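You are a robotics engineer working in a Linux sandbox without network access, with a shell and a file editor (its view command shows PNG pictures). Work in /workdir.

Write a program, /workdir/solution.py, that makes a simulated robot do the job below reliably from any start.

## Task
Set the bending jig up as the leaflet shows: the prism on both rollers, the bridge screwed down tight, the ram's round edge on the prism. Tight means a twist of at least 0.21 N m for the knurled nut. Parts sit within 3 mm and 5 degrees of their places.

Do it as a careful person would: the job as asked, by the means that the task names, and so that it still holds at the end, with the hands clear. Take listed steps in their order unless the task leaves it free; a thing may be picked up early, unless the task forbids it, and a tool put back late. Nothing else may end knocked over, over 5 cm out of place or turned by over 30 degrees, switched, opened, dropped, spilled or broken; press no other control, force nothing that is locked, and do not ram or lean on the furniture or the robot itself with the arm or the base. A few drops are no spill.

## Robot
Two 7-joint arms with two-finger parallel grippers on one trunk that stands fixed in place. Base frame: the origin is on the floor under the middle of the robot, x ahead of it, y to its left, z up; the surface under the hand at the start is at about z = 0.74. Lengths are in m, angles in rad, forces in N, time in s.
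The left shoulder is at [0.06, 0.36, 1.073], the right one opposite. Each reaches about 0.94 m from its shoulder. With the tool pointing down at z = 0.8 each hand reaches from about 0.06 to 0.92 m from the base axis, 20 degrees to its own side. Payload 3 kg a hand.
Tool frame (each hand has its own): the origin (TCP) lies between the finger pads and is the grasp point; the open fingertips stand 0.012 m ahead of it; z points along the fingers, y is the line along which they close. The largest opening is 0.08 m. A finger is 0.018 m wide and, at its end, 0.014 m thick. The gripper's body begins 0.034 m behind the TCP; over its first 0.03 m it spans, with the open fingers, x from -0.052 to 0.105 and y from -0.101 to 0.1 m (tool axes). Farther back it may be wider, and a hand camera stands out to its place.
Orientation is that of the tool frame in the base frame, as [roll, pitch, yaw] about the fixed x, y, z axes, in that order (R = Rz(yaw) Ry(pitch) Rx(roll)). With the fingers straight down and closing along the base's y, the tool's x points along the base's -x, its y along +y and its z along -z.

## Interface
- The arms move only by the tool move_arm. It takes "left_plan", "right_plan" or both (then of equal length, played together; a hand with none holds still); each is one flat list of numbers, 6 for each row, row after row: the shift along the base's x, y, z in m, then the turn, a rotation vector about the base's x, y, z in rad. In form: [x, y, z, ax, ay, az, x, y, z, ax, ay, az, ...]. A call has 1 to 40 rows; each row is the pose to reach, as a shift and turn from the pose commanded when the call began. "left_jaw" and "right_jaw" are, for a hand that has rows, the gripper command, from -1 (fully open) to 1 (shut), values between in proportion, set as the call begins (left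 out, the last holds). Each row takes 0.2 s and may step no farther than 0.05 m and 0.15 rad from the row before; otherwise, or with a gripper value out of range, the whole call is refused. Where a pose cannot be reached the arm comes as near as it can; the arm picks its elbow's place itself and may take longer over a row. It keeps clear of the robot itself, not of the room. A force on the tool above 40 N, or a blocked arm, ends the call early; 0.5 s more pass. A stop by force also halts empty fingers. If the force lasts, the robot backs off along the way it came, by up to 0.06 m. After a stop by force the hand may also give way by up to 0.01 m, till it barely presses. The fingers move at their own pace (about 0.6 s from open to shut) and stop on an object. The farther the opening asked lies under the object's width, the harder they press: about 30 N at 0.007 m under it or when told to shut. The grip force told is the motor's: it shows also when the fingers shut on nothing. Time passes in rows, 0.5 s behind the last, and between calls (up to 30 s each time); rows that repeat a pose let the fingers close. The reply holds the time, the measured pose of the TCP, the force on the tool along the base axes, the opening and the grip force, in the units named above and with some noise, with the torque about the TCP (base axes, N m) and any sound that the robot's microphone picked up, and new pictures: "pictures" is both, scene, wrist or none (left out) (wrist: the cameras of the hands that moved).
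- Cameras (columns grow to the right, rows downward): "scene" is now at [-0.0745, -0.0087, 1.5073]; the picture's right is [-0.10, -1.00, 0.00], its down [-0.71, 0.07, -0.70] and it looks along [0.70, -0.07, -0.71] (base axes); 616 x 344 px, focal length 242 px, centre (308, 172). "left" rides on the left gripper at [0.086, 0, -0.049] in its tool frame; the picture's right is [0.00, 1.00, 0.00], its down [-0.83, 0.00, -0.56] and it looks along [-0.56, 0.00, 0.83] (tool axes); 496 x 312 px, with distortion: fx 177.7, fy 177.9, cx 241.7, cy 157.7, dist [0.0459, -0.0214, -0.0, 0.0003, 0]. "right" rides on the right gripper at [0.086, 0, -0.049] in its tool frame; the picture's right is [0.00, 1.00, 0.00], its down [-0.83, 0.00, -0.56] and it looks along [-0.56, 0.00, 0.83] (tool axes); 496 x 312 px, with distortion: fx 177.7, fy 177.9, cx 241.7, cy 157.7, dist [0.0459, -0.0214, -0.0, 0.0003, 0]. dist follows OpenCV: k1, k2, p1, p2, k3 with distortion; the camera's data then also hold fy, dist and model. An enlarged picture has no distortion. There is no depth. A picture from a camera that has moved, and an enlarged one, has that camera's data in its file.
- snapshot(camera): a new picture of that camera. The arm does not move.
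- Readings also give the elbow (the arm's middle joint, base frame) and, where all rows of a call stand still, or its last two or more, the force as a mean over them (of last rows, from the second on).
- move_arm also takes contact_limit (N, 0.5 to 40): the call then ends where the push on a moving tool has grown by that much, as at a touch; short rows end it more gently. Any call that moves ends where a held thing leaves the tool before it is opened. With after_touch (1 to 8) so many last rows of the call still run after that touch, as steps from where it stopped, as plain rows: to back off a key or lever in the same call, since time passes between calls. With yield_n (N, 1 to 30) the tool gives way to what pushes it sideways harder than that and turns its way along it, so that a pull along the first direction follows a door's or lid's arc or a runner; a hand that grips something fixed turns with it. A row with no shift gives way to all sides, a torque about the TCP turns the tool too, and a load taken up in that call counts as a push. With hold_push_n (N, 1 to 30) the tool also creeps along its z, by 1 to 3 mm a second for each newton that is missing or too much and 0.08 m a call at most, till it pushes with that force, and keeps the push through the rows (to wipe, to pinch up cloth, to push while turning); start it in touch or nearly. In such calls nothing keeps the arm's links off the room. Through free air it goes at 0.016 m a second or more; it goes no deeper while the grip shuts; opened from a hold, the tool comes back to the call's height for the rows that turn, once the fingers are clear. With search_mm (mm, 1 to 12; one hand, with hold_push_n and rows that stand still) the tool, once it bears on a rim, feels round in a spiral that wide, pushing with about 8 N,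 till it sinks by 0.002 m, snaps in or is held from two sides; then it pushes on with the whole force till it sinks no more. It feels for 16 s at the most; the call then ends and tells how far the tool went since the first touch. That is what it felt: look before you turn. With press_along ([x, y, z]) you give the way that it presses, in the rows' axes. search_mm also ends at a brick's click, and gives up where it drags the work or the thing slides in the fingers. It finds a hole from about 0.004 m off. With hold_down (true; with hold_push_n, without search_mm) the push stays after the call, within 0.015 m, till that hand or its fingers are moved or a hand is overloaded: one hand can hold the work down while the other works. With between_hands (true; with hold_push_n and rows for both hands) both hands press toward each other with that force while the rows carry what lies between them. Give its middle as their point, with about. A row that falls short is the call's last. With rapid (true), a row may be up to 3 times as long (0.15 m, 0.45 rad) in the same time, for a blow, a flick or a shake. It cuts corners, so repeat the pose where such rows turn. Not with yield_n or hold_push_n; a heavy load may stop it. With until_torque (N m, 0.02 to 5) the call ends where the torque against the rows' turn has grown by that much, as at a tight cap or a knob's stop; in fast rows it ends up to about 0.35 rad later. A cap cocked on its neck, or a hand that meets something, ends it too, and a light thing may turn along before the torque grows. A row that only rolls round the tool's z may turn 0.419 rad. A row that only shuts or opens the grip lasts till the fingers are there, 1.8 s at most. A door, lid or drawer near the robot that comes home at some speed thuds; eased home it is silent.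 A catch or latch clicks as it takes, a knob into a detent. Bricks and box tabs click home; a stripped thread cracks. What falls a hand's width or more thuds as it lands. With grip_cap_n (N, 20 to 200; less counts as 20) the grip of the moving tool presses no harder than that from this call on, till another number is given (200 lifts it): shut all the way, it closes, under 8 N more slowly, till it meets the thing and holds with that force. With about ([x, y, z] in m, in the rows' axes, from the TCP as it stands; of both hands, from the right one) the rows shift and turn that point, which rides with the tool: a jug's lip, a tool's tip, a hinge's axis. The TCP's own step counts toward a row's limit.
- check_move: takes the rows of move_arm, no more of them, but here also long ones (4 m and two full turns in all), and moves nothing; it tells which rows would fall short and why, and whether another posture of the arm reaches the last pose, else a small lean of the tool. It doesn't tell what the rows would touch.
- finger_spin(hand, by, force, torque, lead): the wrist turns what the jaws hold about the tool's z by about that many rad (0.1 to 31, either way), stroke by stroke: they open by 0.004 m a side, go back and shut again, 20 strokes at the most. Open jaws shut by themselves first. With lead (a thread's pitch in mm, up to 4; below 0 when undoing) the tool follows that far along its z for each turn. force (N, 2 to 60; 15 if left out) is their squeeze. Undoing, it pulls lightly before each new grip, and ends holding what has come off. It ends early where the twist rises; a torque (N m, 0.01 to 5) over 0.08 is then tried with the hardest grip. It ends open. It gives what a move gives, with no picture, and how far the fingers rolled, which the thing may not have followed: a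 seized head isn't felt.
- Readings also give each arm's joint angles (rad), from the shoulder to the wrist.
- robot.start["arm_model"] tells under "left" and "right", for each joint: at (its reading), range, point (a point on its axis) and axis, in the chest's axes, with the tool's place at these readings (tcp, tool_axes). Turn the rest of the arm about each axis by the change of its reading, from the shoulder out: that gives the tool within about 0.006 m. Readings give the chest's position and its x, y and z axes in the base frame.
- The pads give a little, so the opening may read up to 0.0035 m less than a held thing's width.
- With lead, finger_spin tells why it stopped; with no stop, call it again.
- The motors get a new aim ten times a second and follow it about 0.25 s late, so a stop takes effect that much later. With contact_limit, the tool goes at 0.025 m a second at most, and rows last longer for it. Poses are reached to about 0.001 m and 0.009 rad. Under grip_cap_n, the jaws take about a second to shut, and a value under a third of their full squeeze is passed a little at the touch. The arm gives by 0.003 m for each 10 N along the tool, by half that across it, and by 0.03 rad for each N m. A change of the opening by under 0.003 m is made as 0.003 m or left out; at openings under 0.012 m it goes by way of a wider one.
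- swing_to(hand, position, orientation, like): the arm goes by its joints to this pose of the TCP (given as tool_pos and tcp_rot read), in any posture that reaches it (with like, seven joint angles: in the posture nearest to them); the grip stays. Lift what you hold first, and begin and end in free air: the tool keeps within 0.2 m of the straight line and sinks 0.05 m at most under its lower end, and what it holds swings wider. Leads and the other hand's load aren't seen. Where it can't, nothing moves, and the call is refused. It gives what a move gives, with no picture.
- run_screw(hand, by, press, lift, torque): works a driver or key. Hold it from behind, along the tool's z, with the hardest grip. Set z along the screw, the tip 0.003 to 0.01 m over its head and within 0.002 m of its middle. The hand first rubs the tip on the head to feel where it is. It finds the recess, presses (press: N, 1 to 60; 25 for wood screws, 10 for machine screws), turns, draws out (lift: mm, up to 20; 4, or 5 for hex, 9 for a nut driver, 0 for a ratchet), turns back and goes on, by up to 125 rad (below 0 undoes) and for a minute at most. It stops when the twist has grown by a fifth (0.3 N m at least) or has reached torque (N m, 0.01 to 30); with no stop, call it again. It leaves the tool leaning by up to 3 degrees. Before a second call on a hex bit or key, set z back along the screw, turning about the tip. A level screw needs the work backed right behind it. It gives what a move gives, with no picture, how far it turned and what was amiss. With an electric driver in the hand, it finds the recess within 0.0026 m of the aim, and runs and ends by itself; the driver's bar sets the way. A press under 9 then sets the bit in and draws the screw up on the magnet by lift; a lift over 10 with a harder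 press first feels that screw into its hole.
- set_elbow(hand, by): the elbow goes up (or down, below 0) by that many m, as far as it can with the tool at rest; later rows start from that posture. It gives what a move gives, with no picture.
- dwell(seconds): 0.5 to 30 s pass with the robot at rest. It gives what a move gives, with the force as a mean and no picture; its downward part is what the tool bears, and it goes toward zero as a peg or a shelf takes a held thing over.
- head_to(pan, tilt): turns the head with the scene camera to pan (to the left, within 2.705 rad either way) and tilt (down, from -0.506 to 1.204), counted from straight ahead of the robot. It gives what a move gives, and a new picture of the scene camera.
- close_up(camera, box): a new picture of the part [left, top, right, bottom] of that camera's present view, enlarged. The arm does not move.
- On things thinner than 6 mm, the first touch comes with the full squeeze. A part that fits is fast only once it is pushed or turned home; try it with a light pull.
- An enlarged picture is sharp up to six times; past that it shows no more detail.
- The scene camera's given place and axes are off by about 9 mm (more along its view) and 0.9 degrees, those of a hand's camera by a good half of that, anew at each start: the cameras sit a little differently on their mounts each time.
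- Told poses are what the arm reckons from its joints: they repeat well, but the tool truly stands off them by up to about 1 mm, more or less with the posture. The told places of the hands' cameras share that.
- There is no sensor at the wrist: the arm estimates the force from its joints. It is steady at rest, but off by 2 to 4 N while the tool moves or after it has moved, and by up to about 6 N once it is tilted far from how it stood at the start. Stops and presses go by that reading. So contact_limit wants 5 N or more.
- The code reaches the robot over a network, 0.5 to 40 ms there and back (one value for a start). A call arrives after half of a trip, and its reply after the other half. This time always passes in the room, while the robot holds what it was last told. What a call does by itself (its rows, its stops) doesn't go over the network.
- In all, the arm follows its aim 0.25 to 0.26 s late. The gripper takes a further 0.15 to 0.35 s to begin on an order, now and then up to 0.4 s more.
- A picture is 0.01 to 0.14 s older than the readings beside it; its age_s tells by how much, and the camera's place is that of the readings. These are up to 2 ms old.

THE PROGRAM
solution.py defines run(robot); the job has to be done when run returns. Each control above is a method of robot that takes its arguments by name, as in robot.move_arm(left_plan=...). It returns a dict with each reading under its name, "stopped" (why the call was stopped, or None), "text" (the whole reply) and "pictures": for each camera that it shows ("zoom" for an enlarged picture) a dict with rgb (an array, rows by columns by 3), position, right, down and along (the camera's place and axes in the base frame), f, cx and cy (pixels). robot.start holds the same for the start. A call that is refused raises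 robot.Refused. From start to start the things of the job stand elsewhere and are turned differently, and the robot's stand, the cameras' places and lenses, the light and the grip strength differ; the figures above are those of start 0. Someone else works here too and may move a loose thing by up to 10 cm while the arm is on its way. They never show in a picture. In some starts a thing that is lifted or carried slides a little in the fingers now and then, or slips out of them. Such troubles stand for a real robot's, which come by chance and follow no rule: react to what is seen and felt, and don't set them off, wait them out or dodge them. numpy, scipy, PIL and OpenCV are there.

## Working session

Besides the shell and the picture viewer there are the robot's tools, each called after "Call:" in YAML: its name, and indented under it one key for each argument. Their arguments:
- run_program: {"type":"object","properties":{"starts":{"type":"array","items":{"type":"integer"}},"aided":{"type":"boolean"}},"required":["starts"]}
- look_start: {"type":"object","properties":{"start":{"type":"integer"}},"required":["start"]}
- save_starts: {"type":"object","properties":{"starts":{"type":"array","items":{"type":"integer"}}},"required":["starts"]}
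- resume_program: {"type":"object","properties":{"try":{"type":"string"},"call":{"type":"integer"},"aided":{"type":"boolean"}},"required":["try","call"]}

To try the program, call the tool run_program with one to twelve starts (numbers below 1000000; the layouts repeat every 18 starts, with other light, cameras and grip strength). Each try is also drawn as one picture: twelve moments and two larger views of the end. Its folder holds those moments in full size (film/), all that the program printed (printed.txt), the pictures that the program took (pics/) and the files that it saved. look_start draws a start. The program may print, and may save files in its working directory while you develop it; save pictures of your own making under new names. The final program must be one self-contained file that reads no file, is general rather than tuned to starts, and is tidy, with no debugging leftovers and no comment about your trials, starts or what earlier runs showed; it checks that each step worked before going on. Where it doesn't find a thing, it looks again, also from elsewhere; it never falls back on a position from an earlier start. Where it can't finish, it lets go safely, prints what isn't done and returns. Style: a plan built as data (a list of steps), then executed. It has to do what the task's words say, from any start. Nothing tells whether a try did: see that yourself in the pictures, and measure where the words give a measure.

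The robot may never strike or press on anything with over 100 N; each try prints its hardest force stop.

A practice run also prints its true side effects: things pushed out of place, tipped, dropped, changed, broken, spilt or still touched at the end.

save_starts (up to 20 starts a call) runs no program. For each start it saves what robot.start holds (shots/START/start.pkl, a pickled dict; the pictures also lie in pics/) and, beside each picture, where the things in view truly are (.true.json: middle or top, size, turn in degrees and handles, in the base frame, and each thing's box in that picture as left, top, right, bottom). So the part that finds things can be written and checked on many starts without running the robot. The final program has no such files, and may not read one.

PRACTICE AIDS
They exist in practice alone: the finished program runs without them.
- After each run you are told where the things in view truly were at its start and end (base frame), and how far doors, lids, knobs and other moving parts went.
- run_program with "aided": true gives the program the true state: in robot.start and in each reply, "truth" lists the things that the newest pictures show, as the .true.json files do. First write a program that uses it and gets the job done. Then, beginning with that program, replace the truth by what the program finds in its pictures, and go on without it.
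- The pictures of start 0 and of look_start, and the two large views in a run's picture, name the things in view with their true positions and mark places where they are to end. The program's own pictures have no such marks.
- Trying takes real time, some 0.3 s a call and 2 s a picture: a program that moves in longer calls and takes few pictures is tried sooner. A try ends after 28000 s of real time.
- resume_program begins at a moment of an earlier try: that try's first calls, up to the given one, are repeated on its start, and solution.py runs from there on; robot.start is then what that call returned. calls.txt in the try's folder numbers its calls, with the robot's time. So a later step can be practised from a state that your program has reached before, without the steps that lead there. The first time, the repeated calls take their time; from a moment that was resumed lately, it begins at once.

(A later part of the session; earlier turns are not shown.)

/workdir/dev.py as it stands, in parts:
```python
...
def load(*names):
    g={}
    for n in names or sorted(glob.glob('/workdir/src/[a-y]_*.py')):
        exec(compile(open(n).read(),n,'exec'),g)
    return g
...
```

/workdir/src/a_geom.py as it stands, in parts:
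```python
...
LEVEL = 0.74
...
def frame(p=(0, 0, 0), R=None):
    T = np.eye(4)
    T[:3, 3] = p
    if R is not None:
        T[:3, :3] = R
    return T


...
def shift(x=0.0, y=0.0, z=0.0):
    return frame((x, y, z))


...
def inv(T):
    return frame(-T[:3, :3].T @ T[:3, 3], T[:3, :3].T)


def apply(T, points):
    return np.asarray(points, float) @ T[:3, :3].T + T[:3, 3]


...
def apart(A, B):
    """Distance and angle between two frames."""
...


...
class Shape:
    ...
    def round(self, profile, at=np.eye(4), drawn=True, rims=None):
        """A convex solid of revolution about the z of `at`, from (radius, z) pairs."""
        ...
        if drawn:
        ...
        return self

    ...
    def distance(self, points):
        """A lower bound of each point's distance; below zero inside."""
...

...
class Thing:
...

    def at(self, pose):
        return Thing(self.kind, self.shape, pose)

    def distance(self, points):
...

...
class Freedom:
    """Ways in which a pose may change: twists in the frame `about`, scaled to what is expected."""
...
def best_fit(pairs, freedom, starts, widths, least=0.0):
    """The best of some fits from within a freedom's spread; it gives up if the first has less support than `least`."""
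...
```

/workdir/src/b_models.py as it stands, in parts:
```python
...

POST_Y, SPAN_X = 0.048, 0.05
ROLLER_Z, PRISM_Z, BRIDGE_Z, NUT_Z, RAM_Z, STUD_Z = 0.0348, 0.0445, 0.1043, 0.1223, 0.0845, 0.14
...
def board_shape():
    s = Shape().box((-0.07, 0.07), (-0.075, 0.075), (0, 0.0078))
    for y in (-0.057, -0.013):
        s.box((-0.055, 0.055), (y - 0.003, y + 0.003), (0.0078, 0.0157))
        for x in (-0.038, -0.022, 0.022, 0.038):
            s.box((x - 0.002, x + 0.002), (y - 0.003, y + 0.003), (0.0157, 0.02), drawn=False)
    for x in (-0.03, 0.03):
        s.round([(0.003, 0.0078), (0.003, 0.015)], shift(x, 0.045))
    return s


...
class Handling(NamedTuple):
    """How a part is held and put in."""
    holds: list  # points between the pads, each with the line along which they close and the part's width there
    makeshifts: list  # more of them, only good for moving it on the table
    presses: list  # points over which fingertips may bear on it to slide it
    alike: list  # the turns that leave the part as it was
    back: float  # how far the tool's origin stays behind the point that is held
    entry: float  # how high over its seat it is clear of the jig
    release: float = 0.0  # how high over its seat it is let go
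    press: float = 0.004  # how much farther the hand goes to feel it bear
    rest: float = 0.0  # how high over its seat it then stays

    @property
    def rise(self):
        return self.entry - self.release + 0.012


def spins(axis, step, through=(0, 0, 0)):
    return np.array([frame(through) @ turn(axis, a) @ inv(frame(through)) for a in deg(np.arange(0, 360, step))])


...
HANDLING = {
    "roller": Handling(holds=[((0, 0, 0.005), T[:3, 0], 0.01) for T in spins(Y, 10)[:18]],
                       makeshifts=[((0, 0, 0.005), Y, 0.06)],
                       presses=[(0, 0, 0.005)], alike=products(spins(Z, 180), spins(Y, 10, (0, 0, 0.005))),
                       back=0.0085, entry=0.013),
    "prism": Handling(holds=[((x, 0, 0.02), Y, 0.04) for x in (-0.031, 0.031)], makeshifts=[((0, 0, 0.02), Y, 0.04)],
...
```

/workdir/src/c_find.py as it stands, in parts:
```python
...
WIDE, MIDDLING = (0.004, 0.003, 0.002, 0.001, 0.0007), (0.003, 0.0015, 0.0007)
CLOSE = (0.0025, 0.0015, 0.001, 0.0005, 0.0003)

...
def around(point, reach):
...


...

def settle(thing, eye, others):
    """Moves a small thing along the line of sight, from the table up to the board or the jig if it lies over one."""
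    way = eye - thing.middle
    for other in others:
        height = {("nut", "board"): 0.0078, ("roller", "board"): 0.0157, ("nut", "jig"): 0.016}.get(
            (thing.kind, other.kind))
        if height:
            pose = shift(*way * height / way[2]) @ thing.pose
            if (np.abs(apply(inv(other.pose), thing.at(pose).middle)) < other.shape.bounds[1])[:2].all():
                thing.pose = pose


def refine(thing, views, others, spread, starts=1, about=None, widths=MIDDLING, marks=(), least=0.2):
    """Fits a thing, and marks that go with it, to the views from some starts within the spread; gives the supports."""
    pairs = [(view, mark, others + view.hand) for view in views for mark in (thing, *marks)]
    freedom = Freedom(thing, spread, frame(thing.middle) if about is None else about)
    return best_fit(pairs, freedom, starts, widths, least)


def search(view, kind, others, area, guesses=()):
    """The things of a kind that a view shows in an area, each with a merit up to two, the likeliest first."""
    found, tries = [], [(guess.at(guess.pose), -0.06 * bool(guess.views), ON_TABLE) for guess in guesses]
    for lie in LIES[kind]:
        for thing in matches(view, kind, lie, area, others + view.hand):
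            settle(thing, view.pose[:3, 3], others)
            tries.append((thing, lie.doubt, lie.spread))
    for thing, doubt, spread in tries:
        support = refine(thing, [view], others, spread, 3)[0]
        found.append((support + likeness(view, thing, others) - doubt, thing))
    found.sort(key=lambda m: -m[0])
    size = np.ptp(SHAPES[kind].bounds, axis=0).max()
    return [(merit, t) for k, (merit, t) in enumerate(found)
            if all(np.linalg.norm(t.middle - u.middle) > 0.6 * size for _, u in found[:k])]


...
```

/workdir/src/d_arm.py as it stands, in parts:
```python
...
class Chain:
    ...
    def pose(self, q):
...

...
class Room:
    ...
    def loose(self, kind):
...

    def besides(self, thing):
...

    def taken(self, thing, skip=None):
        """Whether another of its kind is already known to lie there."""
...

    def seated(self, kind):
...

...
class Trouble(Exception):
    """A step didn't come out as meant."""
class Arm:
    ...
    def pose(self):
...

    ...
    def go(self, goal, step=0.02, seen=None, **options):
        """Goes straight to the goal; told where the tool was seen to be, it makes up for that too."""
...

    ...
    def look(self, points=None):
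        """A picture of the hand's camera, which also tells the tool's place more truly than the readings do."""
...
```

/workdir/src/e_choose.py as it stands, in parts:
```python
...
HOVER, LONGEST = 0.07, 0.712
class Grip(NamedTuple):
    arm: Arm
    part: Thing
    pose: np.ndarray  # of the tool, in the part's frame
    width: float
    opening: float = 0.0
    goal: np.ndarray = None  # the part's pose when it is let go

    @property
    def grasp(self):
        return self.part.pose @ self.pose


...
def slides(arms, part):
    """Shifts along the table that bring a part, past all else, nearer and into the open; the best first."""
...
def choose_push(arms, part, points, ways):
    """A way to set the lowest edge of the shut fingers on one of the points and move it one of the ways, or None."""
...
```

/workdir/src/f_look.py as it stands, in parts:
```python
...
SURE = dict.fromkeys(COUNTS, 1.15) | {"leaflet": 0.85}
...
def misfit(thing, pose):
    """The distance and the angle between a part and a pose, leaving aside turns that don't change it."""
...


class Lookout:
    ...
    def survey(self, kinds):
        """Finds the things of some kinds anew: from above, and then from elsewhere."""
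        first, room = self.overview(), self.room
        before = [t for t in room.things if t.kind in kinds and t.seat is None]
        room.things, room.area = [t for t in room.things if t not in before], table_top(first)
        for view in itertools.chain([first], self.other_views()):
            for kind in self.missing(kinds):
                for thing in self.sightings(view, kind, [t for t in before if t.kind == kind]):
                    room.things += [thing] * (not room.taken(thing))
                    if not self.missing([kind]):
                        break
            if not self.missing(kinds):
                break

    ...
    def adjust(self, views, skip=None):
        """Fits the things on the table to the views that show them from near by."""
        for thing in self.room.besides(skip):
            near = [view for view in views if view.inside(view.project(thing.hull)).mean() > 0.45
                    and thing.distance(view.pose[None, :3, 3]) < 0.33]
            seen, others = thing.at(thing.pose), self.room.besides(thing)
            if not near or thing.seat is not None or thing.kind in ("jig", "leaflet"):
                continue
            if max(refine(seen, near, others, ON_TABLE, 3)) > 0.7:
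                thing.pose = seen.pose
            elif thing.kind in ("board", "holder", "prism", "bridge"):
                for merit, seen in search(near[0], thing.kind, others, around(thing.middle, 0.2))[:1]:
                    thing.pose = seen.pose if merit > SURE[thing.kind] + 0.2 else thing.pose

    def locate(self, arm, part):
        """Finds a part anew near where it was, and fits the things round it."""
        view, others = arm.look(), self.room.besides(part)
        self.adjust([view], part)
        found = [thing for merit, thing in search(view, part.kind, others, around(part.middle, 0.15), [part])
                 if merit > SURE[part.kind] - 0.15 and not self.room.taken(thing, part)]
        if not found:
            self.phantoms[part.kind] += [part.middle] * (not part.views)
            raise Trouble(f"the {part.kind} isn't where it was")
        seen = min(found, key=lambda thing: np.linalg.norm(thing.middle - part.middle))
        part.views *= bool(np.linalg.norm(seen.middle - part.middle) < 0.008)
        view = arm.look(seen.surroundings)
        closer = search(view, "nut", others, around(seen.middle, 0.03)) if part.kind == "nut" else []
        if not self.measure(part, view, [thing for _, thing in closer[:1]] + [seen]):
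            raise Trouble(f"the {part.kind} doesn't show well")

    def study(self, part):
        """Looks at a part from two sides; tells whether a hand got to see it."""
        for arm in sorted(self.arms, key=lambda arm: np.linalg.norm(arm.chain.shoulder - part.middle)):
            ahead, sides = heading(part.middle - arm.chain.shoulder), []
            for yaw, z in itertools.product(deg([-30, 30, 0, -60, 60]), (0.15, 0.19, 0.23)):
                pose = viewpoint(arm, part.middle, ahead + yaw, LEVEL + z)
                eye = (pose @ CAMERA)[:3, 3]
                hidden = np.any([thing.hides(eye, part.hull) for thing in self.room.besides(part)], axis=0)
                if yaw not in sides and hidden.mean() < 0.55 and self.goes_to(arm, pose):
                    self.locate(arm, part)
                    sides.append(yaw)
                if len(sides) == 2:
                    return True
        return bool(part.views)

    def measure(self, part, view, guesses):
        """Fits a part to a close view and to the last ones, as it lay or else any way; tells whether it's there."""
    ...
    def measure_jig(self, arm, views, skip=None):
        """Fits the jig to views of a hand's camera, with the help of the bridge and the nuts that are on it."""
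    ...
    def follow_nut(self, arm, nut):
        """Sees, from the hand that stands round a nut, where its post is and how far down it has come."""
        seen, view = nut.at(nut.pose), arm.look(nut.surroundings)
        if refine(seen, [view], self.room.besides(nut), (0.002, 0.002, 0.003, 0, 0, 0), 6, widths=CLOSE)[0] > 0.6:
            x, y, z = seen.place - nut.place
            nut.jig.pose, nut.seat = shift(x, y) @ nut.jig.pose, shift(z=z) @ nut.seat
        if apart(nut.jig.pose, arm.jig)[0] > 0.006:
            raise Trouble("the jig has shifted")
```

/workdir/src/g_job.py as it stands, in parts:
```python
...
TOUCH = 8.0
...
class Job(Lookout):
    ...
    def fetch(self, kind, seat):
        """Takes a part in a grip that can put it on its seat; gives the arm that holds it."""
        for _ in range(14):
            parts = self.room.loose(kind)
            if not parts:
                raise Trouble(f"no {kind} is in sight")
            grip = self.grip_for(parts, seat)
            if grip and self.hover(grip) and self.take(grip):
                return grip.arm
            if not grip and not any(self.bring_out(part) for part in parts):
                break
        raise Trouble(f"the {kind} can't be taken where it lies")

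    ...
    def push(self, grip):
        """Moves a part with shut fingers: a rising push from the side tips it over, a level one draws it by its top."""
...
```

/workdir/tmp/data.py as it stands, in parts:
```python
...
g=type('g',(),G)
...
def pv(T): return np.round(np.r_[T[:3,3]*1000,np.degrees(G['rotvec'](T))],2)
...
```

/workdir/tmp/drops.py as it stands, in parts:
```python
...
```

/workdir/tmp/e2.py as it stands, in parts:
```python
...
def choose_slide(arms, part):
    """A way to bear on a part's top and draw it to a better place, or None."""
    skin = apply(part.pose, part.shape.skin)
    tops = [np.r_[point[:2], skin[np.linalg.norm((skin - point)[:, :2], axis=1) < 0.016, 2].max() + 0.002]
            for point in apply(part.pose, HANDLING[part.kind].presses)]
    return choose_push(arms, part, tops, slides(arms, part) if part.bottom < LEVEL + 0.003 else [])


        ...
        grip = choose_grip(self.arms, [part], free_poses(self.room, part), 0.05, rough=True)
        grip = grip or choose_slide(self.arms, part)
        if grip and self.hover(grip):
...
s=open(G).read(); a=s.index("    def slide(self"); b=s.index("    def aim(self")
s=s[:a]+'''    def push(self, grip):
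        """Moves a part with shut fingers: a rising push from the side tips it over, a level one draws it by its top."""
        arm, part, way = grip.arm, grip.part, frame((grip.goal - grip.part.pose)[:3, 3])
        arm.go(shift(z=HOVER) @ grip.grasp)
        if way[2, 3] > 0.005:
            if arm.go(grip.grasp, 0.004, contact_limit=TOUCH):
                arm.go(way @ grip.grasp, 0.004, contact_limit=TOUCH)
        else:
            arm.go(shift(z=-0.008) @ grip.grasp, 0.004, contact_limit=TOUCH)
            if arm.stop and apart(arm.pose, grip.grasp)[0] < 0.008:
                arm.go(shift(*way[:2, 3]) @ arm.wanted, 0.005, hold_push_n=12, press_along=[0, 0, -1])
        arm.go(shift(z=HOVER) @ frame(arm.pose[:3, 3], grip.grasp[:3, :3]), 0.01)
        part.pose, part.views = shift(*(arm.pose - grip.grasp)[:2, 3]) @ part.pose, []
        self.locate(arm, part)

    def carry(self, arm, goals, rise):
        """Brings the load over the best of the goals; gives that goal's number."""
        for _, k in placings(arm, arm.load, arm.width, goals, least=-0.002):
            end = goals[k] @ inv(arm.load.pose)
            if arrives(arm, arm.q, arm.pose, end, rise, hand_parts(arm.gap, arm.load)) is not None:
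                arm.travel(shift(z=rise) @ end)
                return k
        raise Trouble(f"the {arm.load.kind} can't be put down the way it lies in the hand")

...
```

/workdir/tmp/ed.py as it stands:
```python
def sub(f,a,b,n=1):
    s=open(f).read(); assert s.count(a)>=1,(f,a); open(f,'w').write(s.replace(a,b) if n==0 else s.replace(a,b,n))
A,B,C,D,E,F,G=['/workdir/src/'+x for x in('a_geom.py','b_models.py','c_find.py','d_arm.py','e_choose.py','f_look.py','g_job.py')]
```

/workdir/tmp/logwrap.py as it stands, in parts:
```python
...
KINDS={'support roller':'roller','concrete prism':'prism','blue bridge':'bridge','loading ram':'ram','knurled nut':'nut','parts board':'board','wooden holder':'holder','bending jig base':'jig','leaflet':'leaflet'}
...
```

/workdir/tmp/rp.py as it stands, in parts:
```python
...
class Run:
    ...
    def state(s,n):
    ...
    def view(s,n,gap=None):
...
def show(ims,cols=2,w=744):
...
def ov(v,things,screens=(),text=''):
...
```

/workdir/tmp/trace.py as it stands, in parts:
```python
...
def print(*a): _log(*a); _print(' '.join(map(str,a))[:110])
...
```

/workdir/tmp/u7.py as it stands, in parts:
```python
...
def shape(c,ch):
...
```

```bash
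cd /workdir && sed -n 181,232p runs/022_start5/trace.txt | cut -c1-330; grep -n "STOP" runs/022_start5/trace.txt | grep "40 N" | head -1
```

```text
 212  438  move False {'contact_limit': 8.0} rows 10 at [807.6, -6.3, 888.7] yaw -29 lean 10 short 4.2 mm 0.00 F [1.3 2.  1.7] T [ 0.07  0.13 -0.17] q [ 0.47  1.12 -0.03  0.81  0.04  1.03 -0.06] 
 212  438 insert [807.6, -6.3, 888.7] yaw -29 lean 10 F [1.3 2.  1.7] 
 217  443  measure_jig [0.77, 0.95] d [-1.7, 0.9, -0.2, 0.1, -0.0, 0.3] err [3.9, 0.7, -0.2] tilt 0 tool [807.6, -6.8, 938.8] yaw -29 lean 10 
 217  443  misfit 0.4 mm 0.4 deg [-0.1  0.1  0.3] sup [0.98, 1.0] 
 217  443 inspect True 
 217  443 ===== screw the far nut tight
 217  443 choose_stance left [-30.  20.] 
 220  446 measure_jig [0.81, 0.99] d [-1.2, -2.1, 1.3, -0.0, 0.0, -0.3] err [1.9, 1.9, 1.3] tilt 0 tool [808.6, -7.3, 913.5] yaw -30 lean 20 
 224  454 follow_nut [0.98] h 5.1 d [-1.8  3.6] 
 229  461 stroke turn 2.0 met None grip 38.6 
 231  465 follow_nut [0.99] h 4.9 d [-1.9  3.2] 
 236  472 stroke turn 2.0 met None grip 38.3 
 238  476 follow_nut [0.99] h 4.5 d [-1.8  3.3] 
   [242 t=483] STOP stopped in row 1 (left hand): the force on the tool passed its limit at 40 N (the readings
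 242  483  move False {} rows 1 at [807.6, -2.2, 879.3] yaw -84 lean 20 short 1.8 mm 0.01 F [0.2 1.1 2.1] T [ 0.26  0.   -0.1 ] q [ 0.24  1.18  0.35  0.78 -0.    1.04 -1.11] 
 243  484 stroke turn 2.0 met None grip 38.3 
 245  487 follow_nut [0.97] h 4.5 d [-1.7  3.1] 
 250  495 stroke turn 2.0 met None grip 37.9 
 252  498 follow_nut [0.99] h 3.8 d [-1.9  3. ] 
 257  506 stroke turn 2.0 met None grip 38.1 
 259  509 follow_nut [0.97] h 3.2 d [-2.   3.4] 
 264  516 stroke turn 2.0 met None grip 37.9 
 266  520 follow_nut [0.96] h 2.8 d [-1.8  3. ] 
 271  528 stroke turn 2.0 met None grip 37.7 
 273  531 follow_nut [0.98] h 2.5 d [-1.9  3.4] 
   [277 t=538] STOP stopped in row 1 (left hand): the force on the tool passed its limit at 40 N (the readings
 277  538  move False {} rows 1 at [807.6, -3.0, 879.5] yaw -84 lean 20 short 0.9 mm 0.00 F [2.5 0.6 2.6] T [ 0.39  0.27 -0.31] q [ 0.23  1.18  0.36  0.78 -0.02  1.04 -1.11] 
 278  539 stroke turn 2.0 met None grip 38.0 
 280  542 follow_nut [0.97] h 2.0 d [-1.6  3.5] 
 285  550 stroke turn 2.0 met None grip 38.0 
 287  554 follow_nut [0.97] h 2.0 d [-1.9  3.4] 
 292  561 stroke turn 2.0 met None grip 38.0 
 294  564 follow_nut [0.99] h 1.4 d [-2.   3.2] 
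 299  572 stroke turn 2.0 met None grip 37.3 
 301  576 follow_nut [0.95] h 0.6 d [-1.4  3.4] 
 306  583 stroke turn 2.0 met None grip 38.1 
 308  587 follow_nut [0.96] h 0.4 d [-1.5  3.8] 
 313  594 stroke turn 2.0 met None grip 38.2 
 315  598 follow_nut [0.98] h -0.4 d [-1.3  3.8] 
 321  607 stroke turn 2.0 met 2.0 grip 37.5 
 323  610 follow_nut [0.99] h -0.7 d [-1.4  3.9] 
 328  618 stroke turn 2.0 met None grip 38.2 
 330  621 follow_nut [0.98] h -1.1 d [-1.   3.6] 
   [334 t=628] STOP stopped in row 1 (left hand): the force on the tool passed its limit at 40 N (the readings
 334  628  move False {} rows 1 at [809.3, -1.2, 879.5] yaw -84 lean 20 short 2.5 mm 0.00 F [-0.4  1.   1.8] T [ 0.11  0.   -0.18] q [ 0.22  1.2   0.39  0.77 -0.05  1.05 -1.1 ] 
 335  628 stroke turn 2.0 met None grip 38.2 
 337  632 follow_nut [0.97] h -1.1 d [-1.2  3.8] 
 342  639 stroke turn 2.0 met None grip 37.7 
 344  643 follow_nut [1.0] h -1.8 d [-1.2  3.5] 
 350  652 stroke turn 2.0 met 2.0 grip 38.0 
 352  655 follow_nut [0.97] h -1.9 d [-1.6  3.2] 
 358  663 stroke turn 1.9 met 0.7 grip 38.0 
194:   [242 t=483] STOP stopped in row 1 (left hand): the force on the tool passed its limit at 40 N (the readings
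```

```bash
cd /workdir && sed -n 158,186p runs/022_start69/trace.txt | cut -c1-200; grep -n "calibrate" runs/022_start69/trace.txt | cut -c1-200; sed -n 170,174p runs/022_start69/calls.txt | cut -c1-200
```

```text
screw the far nut tight: the jig has shifted
 199  429 recover > 
 202  439  check_jig [0.49] jig [709.0, -8.9, 810.0] yaw -90 tilt 0 err [1.0, 1.1, 0.0] tilt 0 
 212  462  survey 
      board [758.0, 246.2, 750.0] yaw -76 tilt 0 err [0.0, 2.2, 0.0] tilt 0
      nut [506.3, 164.7, 747.5] yaw 0 tilt 0 err [-0.7, 1.7, 0.5] tilt 0
      holder [742.2, -299.8, 754.0] yaw 90 tilt 0 
      ram [743.6, -387.7, 749.7] yaw -13 tilt 84 err [-0.4, 3.3, -0.3] tilt 84 (cpu 14)
 212  462 recover done (cpu 18)
 212  462 ===== screw the far nut tight
 212  462 choose_stance left [-30.   0.] 
 215  467 measure_jig [0.81, 0.94] d [1.3, -0.9, -0.1, -0.1, -0.2, -0.1] err [2.2, -1.1, -0.1] tilt 0 tool [759.1, -9.8, 913.5] yaw -30 lean 0 
 219  473 follow_nut [0.98] h 8.3 d [-2.3  0.4] 
 224  480 stroke turn 5.0 met None grip 42.8 
 226  484 follow_nut [0.97] h 7.1 d [-2.4  0.5] 
 231  490 stroke turn 5.0 met None grip 42.8 
 233  494 follow_nut [0.97] h 6.2 d [-2.3  0.5] 
 238  501 stroke turn 5.0 met None grip 43.1 
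 240  504 follow_nut [0.99] h 5.3 d [-2.2  0.3] 
 245  511 stroke turn 5.0 met None grip 42.6 
 247  515 follow_nut [0.98] h 4.5 d [-2.   0.6] 
 252  522 stroke turn 5.0 met None grip 43.0 
 254  525 follow_nut [0.99] h 2.9 d [-2.4  0.6] 
 259  533 stroke turn 5.0 met None grip 43.2 
 261  537 follow_nut [0.98] h 2.2 d [-1.9  1. ] 
 266  545 stroke turn 5.0 met None grip 43.4 
 268  548 follow_nut [0.97] h 1.0 d [-2.1  1. ] 
 274  558 stroke turn 5.0 met 3.8 grip 42.5 
 276  561 follow_nut [0.99] h 0.4 d [-2.3  0.8] 
5:   9   18 calibrate [0.81 0.8  0.83] mount [-4.1, 0.6, -4.7, 0.2, -0.0, 0.1] jig jig [709.1, -10.1, 810.0] yaw -90 tilt 0 err [1.1, -0.1, 0.0] tilt 0 
6:  16   40 calibrate [0.79 0.65 0.8 ] mount [4.0, 0.9, -13.1, -0.1, -0.1, -0.4] jig jig [707.1, -9.0, 810.0] yaw -90 tilt 0 err [-0.9, 1.0, 0.0] tilt 0 
7:  18   52 calibrate [0.83] mount [0.0, -3.0, 0.9, 0.7, 0.1, 0.0] jig jig [707.1, -9.0, 810.0] yaw -90 tilt 0 err [-0.9, 1.0, 0.0] tilt 0 
170 335.5 s move_arm
171 337.6 s move_arm
172 342.2 s move_arm
173 342.2 s close_up
174 345.5 s move_arm
```

```bash
cd /workdir/tmp && cat > v1.py <<'EOF'
from rp import *
r=Run('022_start69'); room=r.state(167); arm=r.job.arms[1]
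print(sorted(r.L)[:24]); print(pv(arm.camera.mount.pose))
ims=[]
for n,gap in((11,0.08),(13,0.08),(173,0.038),(169,0.038)):
    n=max(k for k in r.L if k<=n)
    v=r.view(n,gap); room.jig.pose=arm.jig
    things=v.hand[:1]+([room.jig] if n<20 else [room.seated('nut')[-1],room.seated('bridge')[-1]])
    ims.append(ov(v,things,[] if n<20 else room.things,n))
show(ims)
EOF
OMP_NUM_THREADS=1 python3 v1.py
```

```text
[3, 5, 7, 9, 12, 14, 16, 18, 19, 20, 21, 22, 23, 24, 26, 27, 29, 30, 32, 33, 36, 40, 48, 49]
[  3.99   0.89 -13.11  -0.13  -0.07  -0.37]
```

View /workdir/tmp/m.png

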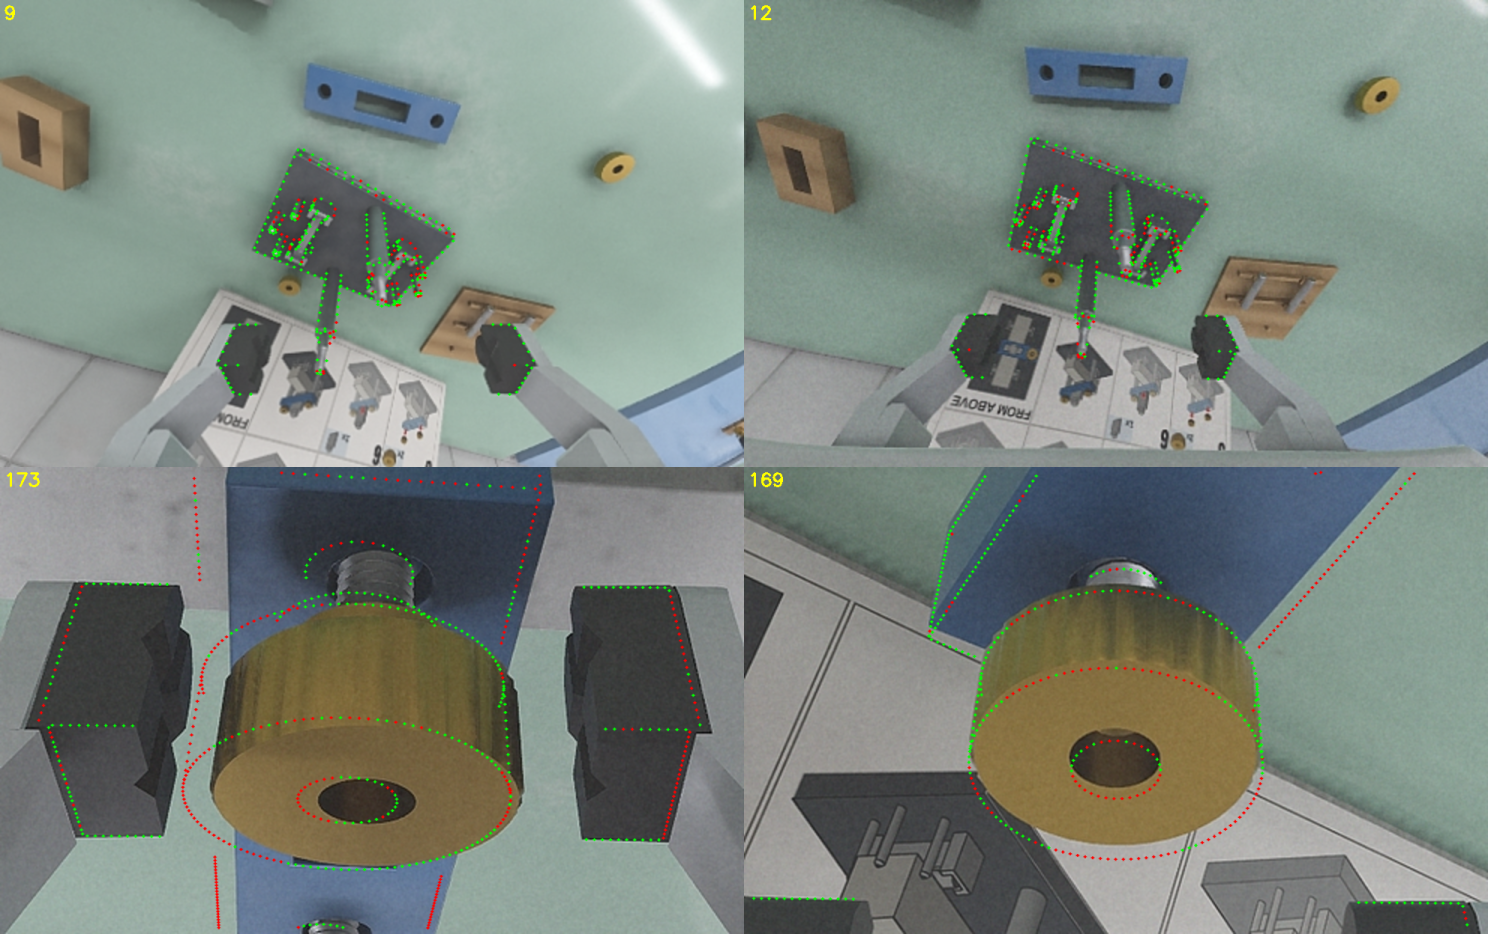

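```bash
cd /workdir/tmp && sed -n 1,60p logwrap.py | cut -c1-220
```

```text
import pickle, time, traceback
def _log(*a):
    with open('trace.txt','a') as h: h.write(' '.join(map(str,a))+'\n')
class Spy:
    """Development wrapper: logs pictures, readings and truth."""
    def __init__(s,robot):
        s._r=robot; s.start=robot.start; s.Refused=robot.Refused; s.log=[]; s.truth=robot.start.get('truth'); s.n=0; s.tag=''; s.clock=0; s.grip=0
        pickle.dump(robot.start,open('start.pkl','wb'))
    def __getattr__(s,name):
        def call(**kw):
            r=getattr(s._r,name)(**kw); s.n+=1; s.clock=r.get('clock',s.clock)
            pics=r.get('pictures') or {}
            if kw.get('until_torque'): s.grip=max(r.get('left_finger_force',0),r.get('right_finger_force',0))
            if pics:
                s.truth=r.get('truth')
                e=dict(n=s.n,cam=kw.get('camera'),tag=s.tag,truth=s.truth,reply={k:v for k,v in r.items() if k not in('pictures','text','truth')})
                pickle.dump(e,open('pics.pkl','ab'))
            if r.get('stopped') and 'torque grew' not in r['stopped']: _log('   [%d t=%.0f] STOP'%(s.n,s.clock),r['stopped'][:90])
            if r.get('heard'): _log('   [%d t=%.0f] HEARD'%(s.n,s.clock),r['heard'])
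            return r
        return call
KINDS={'support roller':'roller','concrete prism':'prism','blue bridge':'bridge','loading ram':'ram','knurled nut':'nut','parts board':'board','wooden holder':'holder','bending jig base':'jig','leaflet':'leaflet'}
def true_thing(t):
    k=KINDS[t['name']]; yaw=deg(t['yaw']); c=np.array(t['centre'])
    R=rot(Z*yaw)
    if k=='ram': R=R@rot(Y*deg(t['tilt']))
    if k=='roller': R=rot(Z*(yaw+np.pi/2))@rot(Z*np.pi/2)
    if k=='roller': R=rot(Z*yaw)
    mid=SHAPES[k].bounds.mean(axis=0)
    if k=='board': mid=np.array([0,0,0.01])
    return Thing(k,SHAPES[k],frame(c-R@mid,R))
```

```bash
cd /workdir/tmp && cat > v2.py <<'EOF'
from rp import *
for d in sorted(glob.glob('/workdir/runs/022_*')):
    r=Run(os.path.basename(d)); room=r.state(10**6)
    T=open(d+'/trace.txt').read()
    for h,arm in zip(g.HANDS,r.job.arms):
        ns=[n for n,e in r.L.items() if e['tag']=='follow_nut' and e['cam']==h]
        if not ns: continue
        m0=arm.camera.mount.pose.copy(); out=[]
        for n in ns[:1]+ns[len(ns)//2:][:1]+ns[-1:]:
            arm.camera.mount.pose=m0; v=r.view(n,0.038)
            fr=g.Freedom(v.mount,(0.004,0.004,0.006,0,0,0.0))
            s=g.best_fit([(v,v.hand[0],())],fr,6,g.CLOSE)
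            out.append(np.r_[pv(g.inv(m0)@v.mount.pose)[:3],s].round(2).tolist())
        arm.camera.mount.pose=m0
        print(os.path.basename(d),h,pv(m0).round(1),out)
EOF
OMP_NUM_THREADS=1 python3 v2.py
```

```text
022_start42 right [-0.4  4.4 -7.6  0.2  0.1  0.2] [[0.09, 0.54, 1.18, 0.99], [0.09, 0.6, 1.12, 1.0], [0.09, 0.52, 1.06, 0.99]]
022_start5 left [  2.2   1.6 -10.4   0.2  -0.3   0.5] [[-0.12, 0.71, 1.6, 0.88], [-0.05, 0.24, 0.44, 0.9], [-0.05, 0.17, 0.11, 0.82]]
022_start5 right [-3.7  1.7  9.3  0.5 -0.1 -0.2] [[0.08, 0.82, 1.29, 0.99], [0.04, 0.53, 0.78, 0.99], [0.04, 0.41, 0.55, 0.99]]
022_start50 left [-4.3  0.6 -4.5 -0.  -0.2  0.2] [[0.12, 0.64, 1.13, 0.92], [0.12, 0.49, 0.81, 0.94], [0.13, 0.53, 0.86, 0.93]]
022_start53 left [-1.3 -3.2  5.   0.2  0.2 -0.1] [[0.05, 1.02, 1.52, 0.92], [0.05, 0.91, 1.35, 0.93], [0.02, 0.44, 0.58, 0.9]]
022_start55 left [  5.7   5.6 -10.6   0.4   0.2  -0.1] [[-0.1, 0.6, 1.2, 0.95], [-0.09, 0.63, 1.27, 0.95], [-0.09, 0.49, 1.01, 0.95]]
022_start57 left [-4.3 -1.9  2.2  0.2  0.3 -0.4] [[0.02, 0.95, 1.54, 0.95], [-0.04, 0.25, 0.25, 0.96], [-0.01, 0.58, 0.86, 0.97]]
022_start57 right [ 2.5  5.6  9.4  0.6  0.2 -0.3] [[-0.0, 0.87, 1.32, 0.98], [0.0, 0.66, 0.96, 0.97], [0.02, 0.53, 0.73, 0.98]]
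022_start61 left [ 1.  -1.3  4.4  0.4  0.  -0.4] [[-0.04, 0.78, 1.19, 0.98], [-0.01, 0.37, 0.48, 0.94], [-0.03, 0.42, 0.62, 0.91]]
022_start61 right [-1.2 -1.6 -7.4  0.2  0.2  0.1] [[0.02, 1.17, 2.09, 0.9], [-0.0, 0.43, 0.63, 0.93], [0.01, 0.17, 0.05, 0.91]]
022_start63 left [ 1.4 -5.  -7.4  0.2  0.   0.2] [[-0.11, 1.18, 1.97, 0.95], [-0.1, 0.9, 1.43, 0.97], [-0.1, 0.96, 1.59, 0.97]]
022_start64 left [ 5.  -6.1  4.9 -0.1 -0.  -0.3] [[-0.22, 1.46, 2.17, 0.96], [-0.13, 0.72, 1.01, 0.94], [-0.13, 0.71, 1.02, 0.95]]
022_start69 left [-4.   0.6 -4.7  0.2 -0.   0.1] [[0.02, 0.64, 1.14, 0.93], [0.08, 1.22, 2.25, 0.93], [0.01, 0.48, 0.84, 0.95]]
022_start69 right [  4.    0.9 -13.1  -0.1  -0.1  -0.4] [[-0.02, 1.14, 2.44, 0.99], [-0.0, 1.2, 2.47, 0.96], [-0.04, 1.09, 2.44, 0.99]]
```

```bash
cd /workdir/tmp && OMP_NUM_THREADS=1 python3 drops.py 01 02 | cut -c1-200; cat > v3.py <<'EOF'
from data import *
for n in range(18):
    f=glob.glob('/workdir/runs/014_start%d'%n)
    if not f: continue
    st=pickle.load(open(f[0]+'/start.pkl','rb'))
    print(n,[(g.KINDS[t['name']][:3],)+tuple(np.round(np.array(t['centre'])*1000).astype(int).tolist()) for t in st['truth'] if g.KINDS[t['name']] in('roller','board','jig','nut')])
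EOF
python3 v3.py | sed 's/[(),\x27]//g'
```

```text
020_start12 348 ram [826.3, -321.0, 813.4] [([823, -367, 750], 84)]
020_start16 342 ram [484.1, 23.9, 934.7] [([490, 54, 750], 84)]
020_start20 236 nut [652.2, 329.4, 809.5] [([651, 329, 751], 44)]
020_start27 35 roller [701.0, 284.0, 890.1] [([699, 342, 761], 90), ([700, 282, 761], 90)]
020_start3 84 prism [536.2, -160.7, 940.0] [([529, -151, 760], 0)]
020_start3 357 ram [490.9, -32.1, 990.5] [([407, -61, 750], 84)]
021_start36 123 bridge [751.8, -203.6, 794.4] [([751, -205, 749], 0)]
021_start40 380 ram [764.5, -221.8, 990.1] [([795, -321, 750], 84)]
021_start42 87 prism [616.7, -71.0, 806.9] [([624, -101, 760], 0)]
021_start42 155 nut [696.0, 7.5, 912.4] [([845, 143, 750], 38), ([486, 104, 747], 0)]
021_start42 173 nut [485.8, 104.7, 801.1] [([845, 143, 750], 38), ([487, 105, 747], 0)]
021_start48 49 roller [579.9, 282.6, 814.9] [([581, 281, 761], 90), ([570, 221, 761], 90)]
021_start48 145 bridge [695.5, -140.9, 814.4] [([679, -162, 756], 90)]
021_start5 66 roller [766.9, 104.5, 890.0] [([774, 224, 761], 90), ([769, 163, 761], 90)]
021_start5 259 nut [592.5, 118.6, 913.2] [([654, 12, 747], 0), ([518, 88, 747], 180)]
021_start5 458 nut [519.8, 83.5, 791.0] [([511, 82, 754], 90)]
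021_start50 127 bridge [514.5, -191.8, 913.8] [([481, -238, 749], 0)]
021_start50 146 bridge [485.0, -232.8, 911.9] [([480, -238, 756], 90)]
022_start48 72 roller [569.8, 221.9, 819.7] [([569, 228, 753], 90)]
022_start5 183 nut [587.0, 219.7, 795.8] [([654, 12, 747], 0), ([587, 216, 747], 0)]
022_start5 498 ram [590.6, -126.2, 989.4] [([514, -91, 750], 84)]
022_start50 55 roller [731.7, 316.9, 821.4] [([730, 317, 761], 90), ([722, 258, 761], 90)]
022_start50 120 prism [488.8, -69.6, 809.3] [([505, -95, 760], 0)]
022_start55 395 ram [444.5, -140.4, 990.4] [([428, -94, 750], 84)]
022_start57 33 roller [525.8, 282.6, 838.9] [([527, 282, 761], 90), ([514, 223, 761], 90)]
022_start57 103 prism [553.2, -139.0, 940.2] [([513, -162, 760], 0)]
022_start57 167 nut [589.5, 284.4, 807.1] [([530, -2, 747], 0), ([590, 287, 755], 0)]
022_start63 81 prism [626.1, -118.8, 934.3] [([633, -152, 760], 0)]
022_start63 146 nut [607.4, 412.8, 824.9] [([587, 162, 747], 0), ([610, 412, 747], 0)]
022_start64 416 ram [666.1, -391.4, 803.3] [([668, -413, 750], 84)]
022_start64 432 ram [664.9, -392.2, 936.0] [([832, -411, 750], 84)]
```

```bash
cd /workdir/tmp && cp -r ../src src022 && cat > e1.py <<'EOF'
from ed import *
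s=open(C).read()
a=s.index('def settle('); b=s.index('def refine(')
s=s[:a]+'''def settle(thing, eye, others):
    """A part moved along the line of sight to each level that could bear it, with what speaks against that."""
    stands, way, found = [other for other in others if other.kind in ("board", "jig")], eye - thing.middle, []
    if thing.kind not in HANDLING or not stands:
        return [(0.0, thing)]
    for height in LEVELS:
        moved = thing.at(frame(way * (LEVEL + height - thing.bottom) / way[2]) @ thing.pose)
        skin = apply(moved.pose, thing.shape.skin)
        sole = skin[skin[:, 2] < moved.bottom + 0.0012]
        borne, sunk = (np.min([s.distance(sole + z * Z) for s in stands], axis=0) < 0 for z in (-0.002, 0.002))
        if (borne.any() or not height) and sunk.mean() < 0.7:
            found.append((0.08 * (sunk.mean() > 0.1), moved))
    return found


'''+s[b:]
open(C,'w').write(s)
sub(C,'''            settle(thing, view.pose[:3, 3], others)
            tries.append((thing, lie.doubt, lie.spread))
''','''            tries += [(moved, lie.doubt + doubt, lie.spread) for doubt, moved in settle(thing, view.pose[:3, 3], others)]
''')
sub(C,'''CLOSE = (0.0025''','''LEVELS = 0, 0.0078, 0.0158  # over the table: the board's floor, and its ribs or the jig's plate
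CLOSE = (0.0025''')
sub(B,'''makeshifts=[((0, 0, 0.005), Y, 0.06)],''','''makeshifts=[((x, 0, 0.005), Y, 0.06) for x in (0, -0.006, 0.006)]
                       + [((0, y, 0.005), T[:3, 0], 0.01) for y in (-0.02, 0.02) for T in spins(Y, 20)[:9]],''')
sub(B,'''    for y in (-0.057, -0.013):''','''    for y in (CHANNEL_Y - 0.022, CHANNEL_Y + 0.022):''')
sub(B,'''POST_Y, SPAN_X = 0.048, 0.05''','''POST_Y, SPAN_X, CHANNEL_Y = 0.048, 0.05, -0.035''')
sub(A,'''    def at(self, pose):''','''    @property
    def aloft(self):
        """Whether it lies higher than anything but the jig could hold it."""
        return self.bottom > LEVEL + 0.03

    def at(self, pose):''')
sub(E,'''    goal: np.ndarray = None  # the part's pose when it is let go
''','''    goal: np.ndarray = None  # the part's pose when it is let go
    bears: bool = False  # whether shut fingers press on the part's top
''')
sub(E,'''    return choose_push(arms, part, tops, slides(arms, part) if part.bottom < LEVEL + 0.003 else [])
''','''    grip = choose_push(arms, part, tops, slides(arms, part) if part.bottom < LEVEL + 0.003 else [])
    return grip and grip._replace(bears=True)


def choose_shove(arms, part):
    """A way to push a roller along the channel between the board's ribs till its end stands out, or None."""
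    for board in arms[0].room.loose("board"):
        x, y, _ = apply(inv(board.pose), part.middle)
        inside = part.kind == "roller" and abs(x) < 0.048 and abs(y - CHANNEL_Y) < 0.019
        for side in sorted((-1, 1), key=lambda side: -side * x) * int(inside):
            start = apply(board.pose, (x - 0.05 * side, CHANNEL_Y, 0.0112))
            if grip := choose_push(arms, part, [start], [(0.062 * side - x) * board.pose[:3, 0]]):
                return grip
    return None
''')
sub(G,'''grip = grip or choose_slide(self.arms, part)''','''grip = grip or choose_slide(self.arms, part) or choose_shove(self.arms, part)''')
sub(G,'''            parts = self.room.loose(kind)
            if not parts:''','''            parts = [part for part in self.room.loose(kind) if part.aloft] or self.room.loose(kind)
            if not parts:''')
s=open(G).read()
a=s.index('    def push('); b=s.index('    def carry(')
s=s[:a]+'''    def push(self, grip):
        """Moves a part with shut fingers, by its top or from the side."""
        arm, part, way = grip.arm, grip.part, frame((grip.goal - grip.part.pose)[:3, 3])
        arm.go(shift(z=HOVER) @ grip.grasp)
        if grip.bears:
            arm.go(shift(z=-0.008) @ grip.grasp, 0.004, contact_limit=TOUCH)
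            if arm.stop and apart(arm.pose, grip.grasp)[0] < 0.008:
                arm.go(shift(*way[:2, 3]) @ arm.wanted, 0.005, hold_push_n=12, press_along=[0, 0, -1])
        elif arm.go(grip.grasp, 0.004, contact_limit=TOUCH):
            arm.go(way @ grip.grasp, 0.004, contact_limit=TOUCH)
        arm.go(shift(z=HOVER) @ frame(arm.pose[:3, 3], grip.grasp[:3, :3]), 0.01)
        part.pose, part.views = shift(*(arm.pose - grip.grasp)[:2, 3]) @ part.pose, []
        self.locate(arm, part)

'''+s[b:]
open(G,'w').write(s)
sub(F,'''t.kind in kinds and t.seat is None]''','''t.kind in kinds and t.seat is None and not t.aloft]''')
s=open(F).read()
a=s.index('    def locate('); b=s.index('    def study(')
s=s[:a]+'''    def locate(self, arm, part):
        """Finds a part anew near where it was, and fits the things round it; one that doesn't show is forgotten."""
        view, others, found = arm.look(), self.room.besides(part), [part]
        if not part.aloft:
            self.adjust([view], part)
            found = [thing for merit, thing in search(view, part.kind, others, around(part.middle, 0.15), [part])
                     if merit > SURE[part.kind] - 0.15 and not self.room.taken(thing, part)]
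        if not found:
            self.phantoms[part.kind] += [part.middle] * (not part.views)
            raise Trouble(f"the {part.kind} isn't where it was")
        seen = min(found, key=lambda thing: np.linalg.norm(thing.middle - part.middle))
        part.views *= bool(np.linalg.norm(seen.middle - part.middle) < 0.008)
        view = arm.look(seen.surroundings)
        closer = search(view, "nut", others, around(seen.middle, 0.03)) if part.kind == "nut" else []
        levels = [t for _, t in settle(seen, view.pose[:3, 3], others) if abs(t.bottom - seen.bottom) > 0.002]
        guesses = [seen] if part.aloft else [thing for _, thing in closer[:1]] + [seen] + levels
        if not self.measure(part, view, guesses):
            self.room.things = others if part.aloft else self.room.things
            raise Trouble(f"the {part.kind} doesn't show well")

'''+s[b:]
open(F,'w').write(s)
sub(F,'''if not near or thing.seat is not None or thing.kind in ("jig", "leaflet"):''','''if not near or thing.aloft or thing.kind in ("jig", "leaflet"):''')
sub(F,'''if apart(nut.jig.pose, arm.jig)[0] > 0.006:''','''if np.linalg.norm((nut.jig.pose - arm.jig)[:2, 3]) > 0.008:''')
EOF
python3 e1.py; cd ..; grep -h -B1 "^ *[0-9]* *[0-9]* inspect" runs/02[12]_*/trace.txt | grep misfit | wc -l; for k in "right roller" "left roller" "lay the prism" "set the bridge" "set a nut" "screw" "stand the ram"; do echo "$k: $(cat runs/02[12]_*/trace.txt | awk -v k="$k" '/=====/{on=index($0,k)} on&&/misfit/{print $4}' | sort -n | tr '\n' ' ')"; done
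```

```text
178
right roller: 0.1 0.2 0.3 0.3 0.3 0.4 0.4 0.4 0.4 0.5 0.5 0.6 0.6 0.7 0.7 0.7 0.8 0.8 0.9 1.0 1.0 1.0 1.2 1.5 
left roller: 0.3 0.4 0.4 0.4 0.5 0.5 0.5 0.5 0.5 0.6 0.7 0.7 0.8 0.8 0.8 0.9 0.9 0.9 0.9 1.0 1.2 1.4 2.2 
lay the prism: 0.1 0.3 0.4 0.4 0.5 0.6 0.6 0.6 0.6 0.6 0.7 0.7 0.7 0.8 0.8 0.8 0.9 0.9 0.9 1.0 1.0 1.9 6.9 
set the bridge: 0.2 0.3 0.3 0.3 0.4 0.4 0.4 0.5 0.5 0.5 0.6 0.6 0.6 0.6 0.6 0.6 0.7 0.8 0.9 
set a nut: 0.1 0.1 0.2 0.2 0.2 0.3 0.3 0.3 0.3 0.4 0.4 0.5 0.5 0.5 0.5 0.5 0.5 0.6 0.7 0.7 0.7 0.7 0.7 0.7 0.7 0.8 0.8 0.8 0.8 0.8 0.8 0.9 0.9 1.0 1.2 1.4 
screw: 0.2 0.2 0.2 0.3 0.3 0.3 0.4 0.4 0.4 0.4 0.4 0.4 0.5 0.5 0.5 0.5 0.5 0.5 0.6 0.6 0.6 0.6 0.6 0.6 0.6 0.6 0.6 0.7 0.7 0.7 0.9 0.9 0.9 1.0 1.0 1.2 
stand the ram: 0.5 0.8 0.8 1.2 1.3 1.4 1.4 1.5 1.6 1.6 1.6 1.7 1.7 1.7 1.7 1.9 2.5 
```

```bash
cd /workdir/tmp && cat > v4.py <<'EOF'
from rp import *
for d in sorted(glob.glob('/workdir/runs/022_*'))[int(sys.argv[1])::2]:
    r=Run(os.path.basename(d)); ns=[n for n,e in r.L.items() if e['tag']=='inspect']
    for k in (0,2):
        if len(ns)<k+2: continue
        room=r.state(ns[k+1]+1); 
        if not room.seated('roller'): continue
        part=room.seated('roller')[-1]; views=[r.view(n,0.018) for n in ns[k:k+2]]; arm=views[0].arm; arm.load=None
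        r.job.measure_jig(arm,views,part); out=[]
        for sp in (0.001,0.002):
            seen=part.at(part.pose); s=g.refine(seen,views,room.besides(part),(sp,sp,0.004,0.03,0.03,0.03) if sp<0.0015 else (sp,sp,0.004,0.06,0.06,0.06),4 if sp<0.0015 else 8,widths=g.CLOSE)
            m=g.misfit(seen,part.pose); out.append('%s %.1f %.1f %s'%(np.round(s,2),m[0]*1000,np.degrees(m[1]),np.round((seen.middle-part.middle)*1000,1)))
        print(os.path.basename(d),k,' | '.join(out),flush=True)
EOF
(OMP_NUM_THREADS=1 python3 v4.py 0 > o0.txt 2>&1 & OMP_NUM_THREADS=1 python3 v4.py 1 > o1.txt 2>&1; wait); cat o0.txt o1.txt
```

```text
022_start41 0 [0.89 0.66] 0.8 1.0 [-0.3 -0.4 -0.7] | [1.   0.95] 1.9 1.1 [ 0.2 -0.7 -1.8]
022_start41 2 [0.97 0.93] 2.6 0.2 [-0.2 -0.6 -2.6] | [0.94 0.91] 2.1 0.5 [-0.8 -0.6 -1.9]
022_start48 0 [0.94 0.87] 0.6 0.7 [ 0.1 -0.1  0.6] | [0.96 0.82] 0.3 2.2 [-0.2 -0.1  0.2]
022_start50 0 [0.94 0.89] 0.7 2.1 [-0.3  0.1  0.6] | [0.96 0.86] 0.3 2.7 [0.  0.1 0.2]
022_start50 2 [0.86 0.81] 0.7 1.6 [-0.3  0.4  0.5] | [0.91 0.8 ] 0.8 0.1 [-0.4  0.5 -0.4]
022_start55 0 [0.93 0.81] 1.4 1.5 [-0.2 -0.2  1.4] | [1.   0.77] 0.8 3.5 [-0.2 -0.3  0.7]
022_start55 2 [1.   0.83] 1.1 2.8 [-0.6 -0.5  0.7] | [0.97 0.84] 0.8 2.2 [ 0.2 -0.5  0.6]
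022_start61 0 [0.9  0.92] 0.8 0.3 [-0.2 -0.1 -0.8] | [0.93 0.91] 0.1 2.2 [-0.  -0.1  0.1]
022_start61 2 [0.97 0.78] 0.6 1.9 [-0.4  0.2  0.4] | [1.   0.78] 0.4 2.4 [-0.2  0.2  0.3]
022_start64 0 [0.97 0.8 ] 0.6 1.0 [-0.3 -0.1 -0.5] | [0.97 0.77] 0.2 2.0 [-0.2 -0.1 -0.2]
022_start64 2 [0.94 0.82] 0.9 1.1 [-0.5 -0.4 -0.7] | [0.97 0.8 ] 0.8 1.2 [-0.6 -0.3 -0.5]
022_start42 0 [0.94 0.92] 0.5 1.7 [-0.2  0.3  0.4] | [0.96 0.94] 0.3 2.1 [0.1 0.3 0.2]
022_start42 2 [0.93 0.96] 0.5 1.0 [-0.1 -0.4 -0.2] | [1.   0.97] 0.8 2.1 [-0.5 -0.5 -0.5]
022_start5 0 [0.94 0.92] 0.6 1.1 [-0.1  0.6 -0.1] | [0.97 0.94] 0.6 2.9 [-0.3  0.5 -0.2]
022_start5 2 [0.97 0.78] 1.2 2.2 [-0.4 -0.3  1.1] | [0.93 0.77] 0.8 2.7 [-0.1 -0.3  0.7]
022_start53 0 [0.94 0.86] 0.4 1.2 [-0.1 -0.2  0.3] | [0.94 0.86] 0.3 1.6 [ 0.1 -0.2  0.2]
022_start53 2 [0.97 0.84] 0.8 2.2 [-0.4 -0.1  0.6] | [0.97 0.85] 0.5 1.2 [-0.4 -0.1 -0.2]
022_start57 0 [0.9  0.92] 0.4 1.5 [-0.2 -0.1  0.3] | [0.93 0.91] 0.5 3.1 [-0.5 -0.1  0.1]
022_start57 2 [0.91 0.91] 0.8 1.0 [-0.4 -0.3 -0.6] | [1.   0.88] 0.4 2.5 [-0.2 -0.4  0. ]
022_start63 0 [0.88 0.78] 0.4 1.1 [-0.1 -0.4  0. ] | [0.89 0.82] 0.4 1.9 [ 0.1 -0.4  0.2]
022_start63 2 [0.94 0.79] 1.0 1.1 [-0.4 -0.5 -0.8] | [0.94 0.82] 0.6 1.4 [ 0.  -0.5  0.3]
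022_start69 0 [0.97 0.89] 0.8 2.1 [-0.3 -0.4  0.6] | [1.   0.88] 0.5 2.7 [-0.  -0.4  0.3]
022_start69 2 [0.94 0.76] 0.7 1.3 [-0.1 -0.1  0.7] | [1.   0.75] 0.8 1.0 [-0.5 -0.  -0.6]
```

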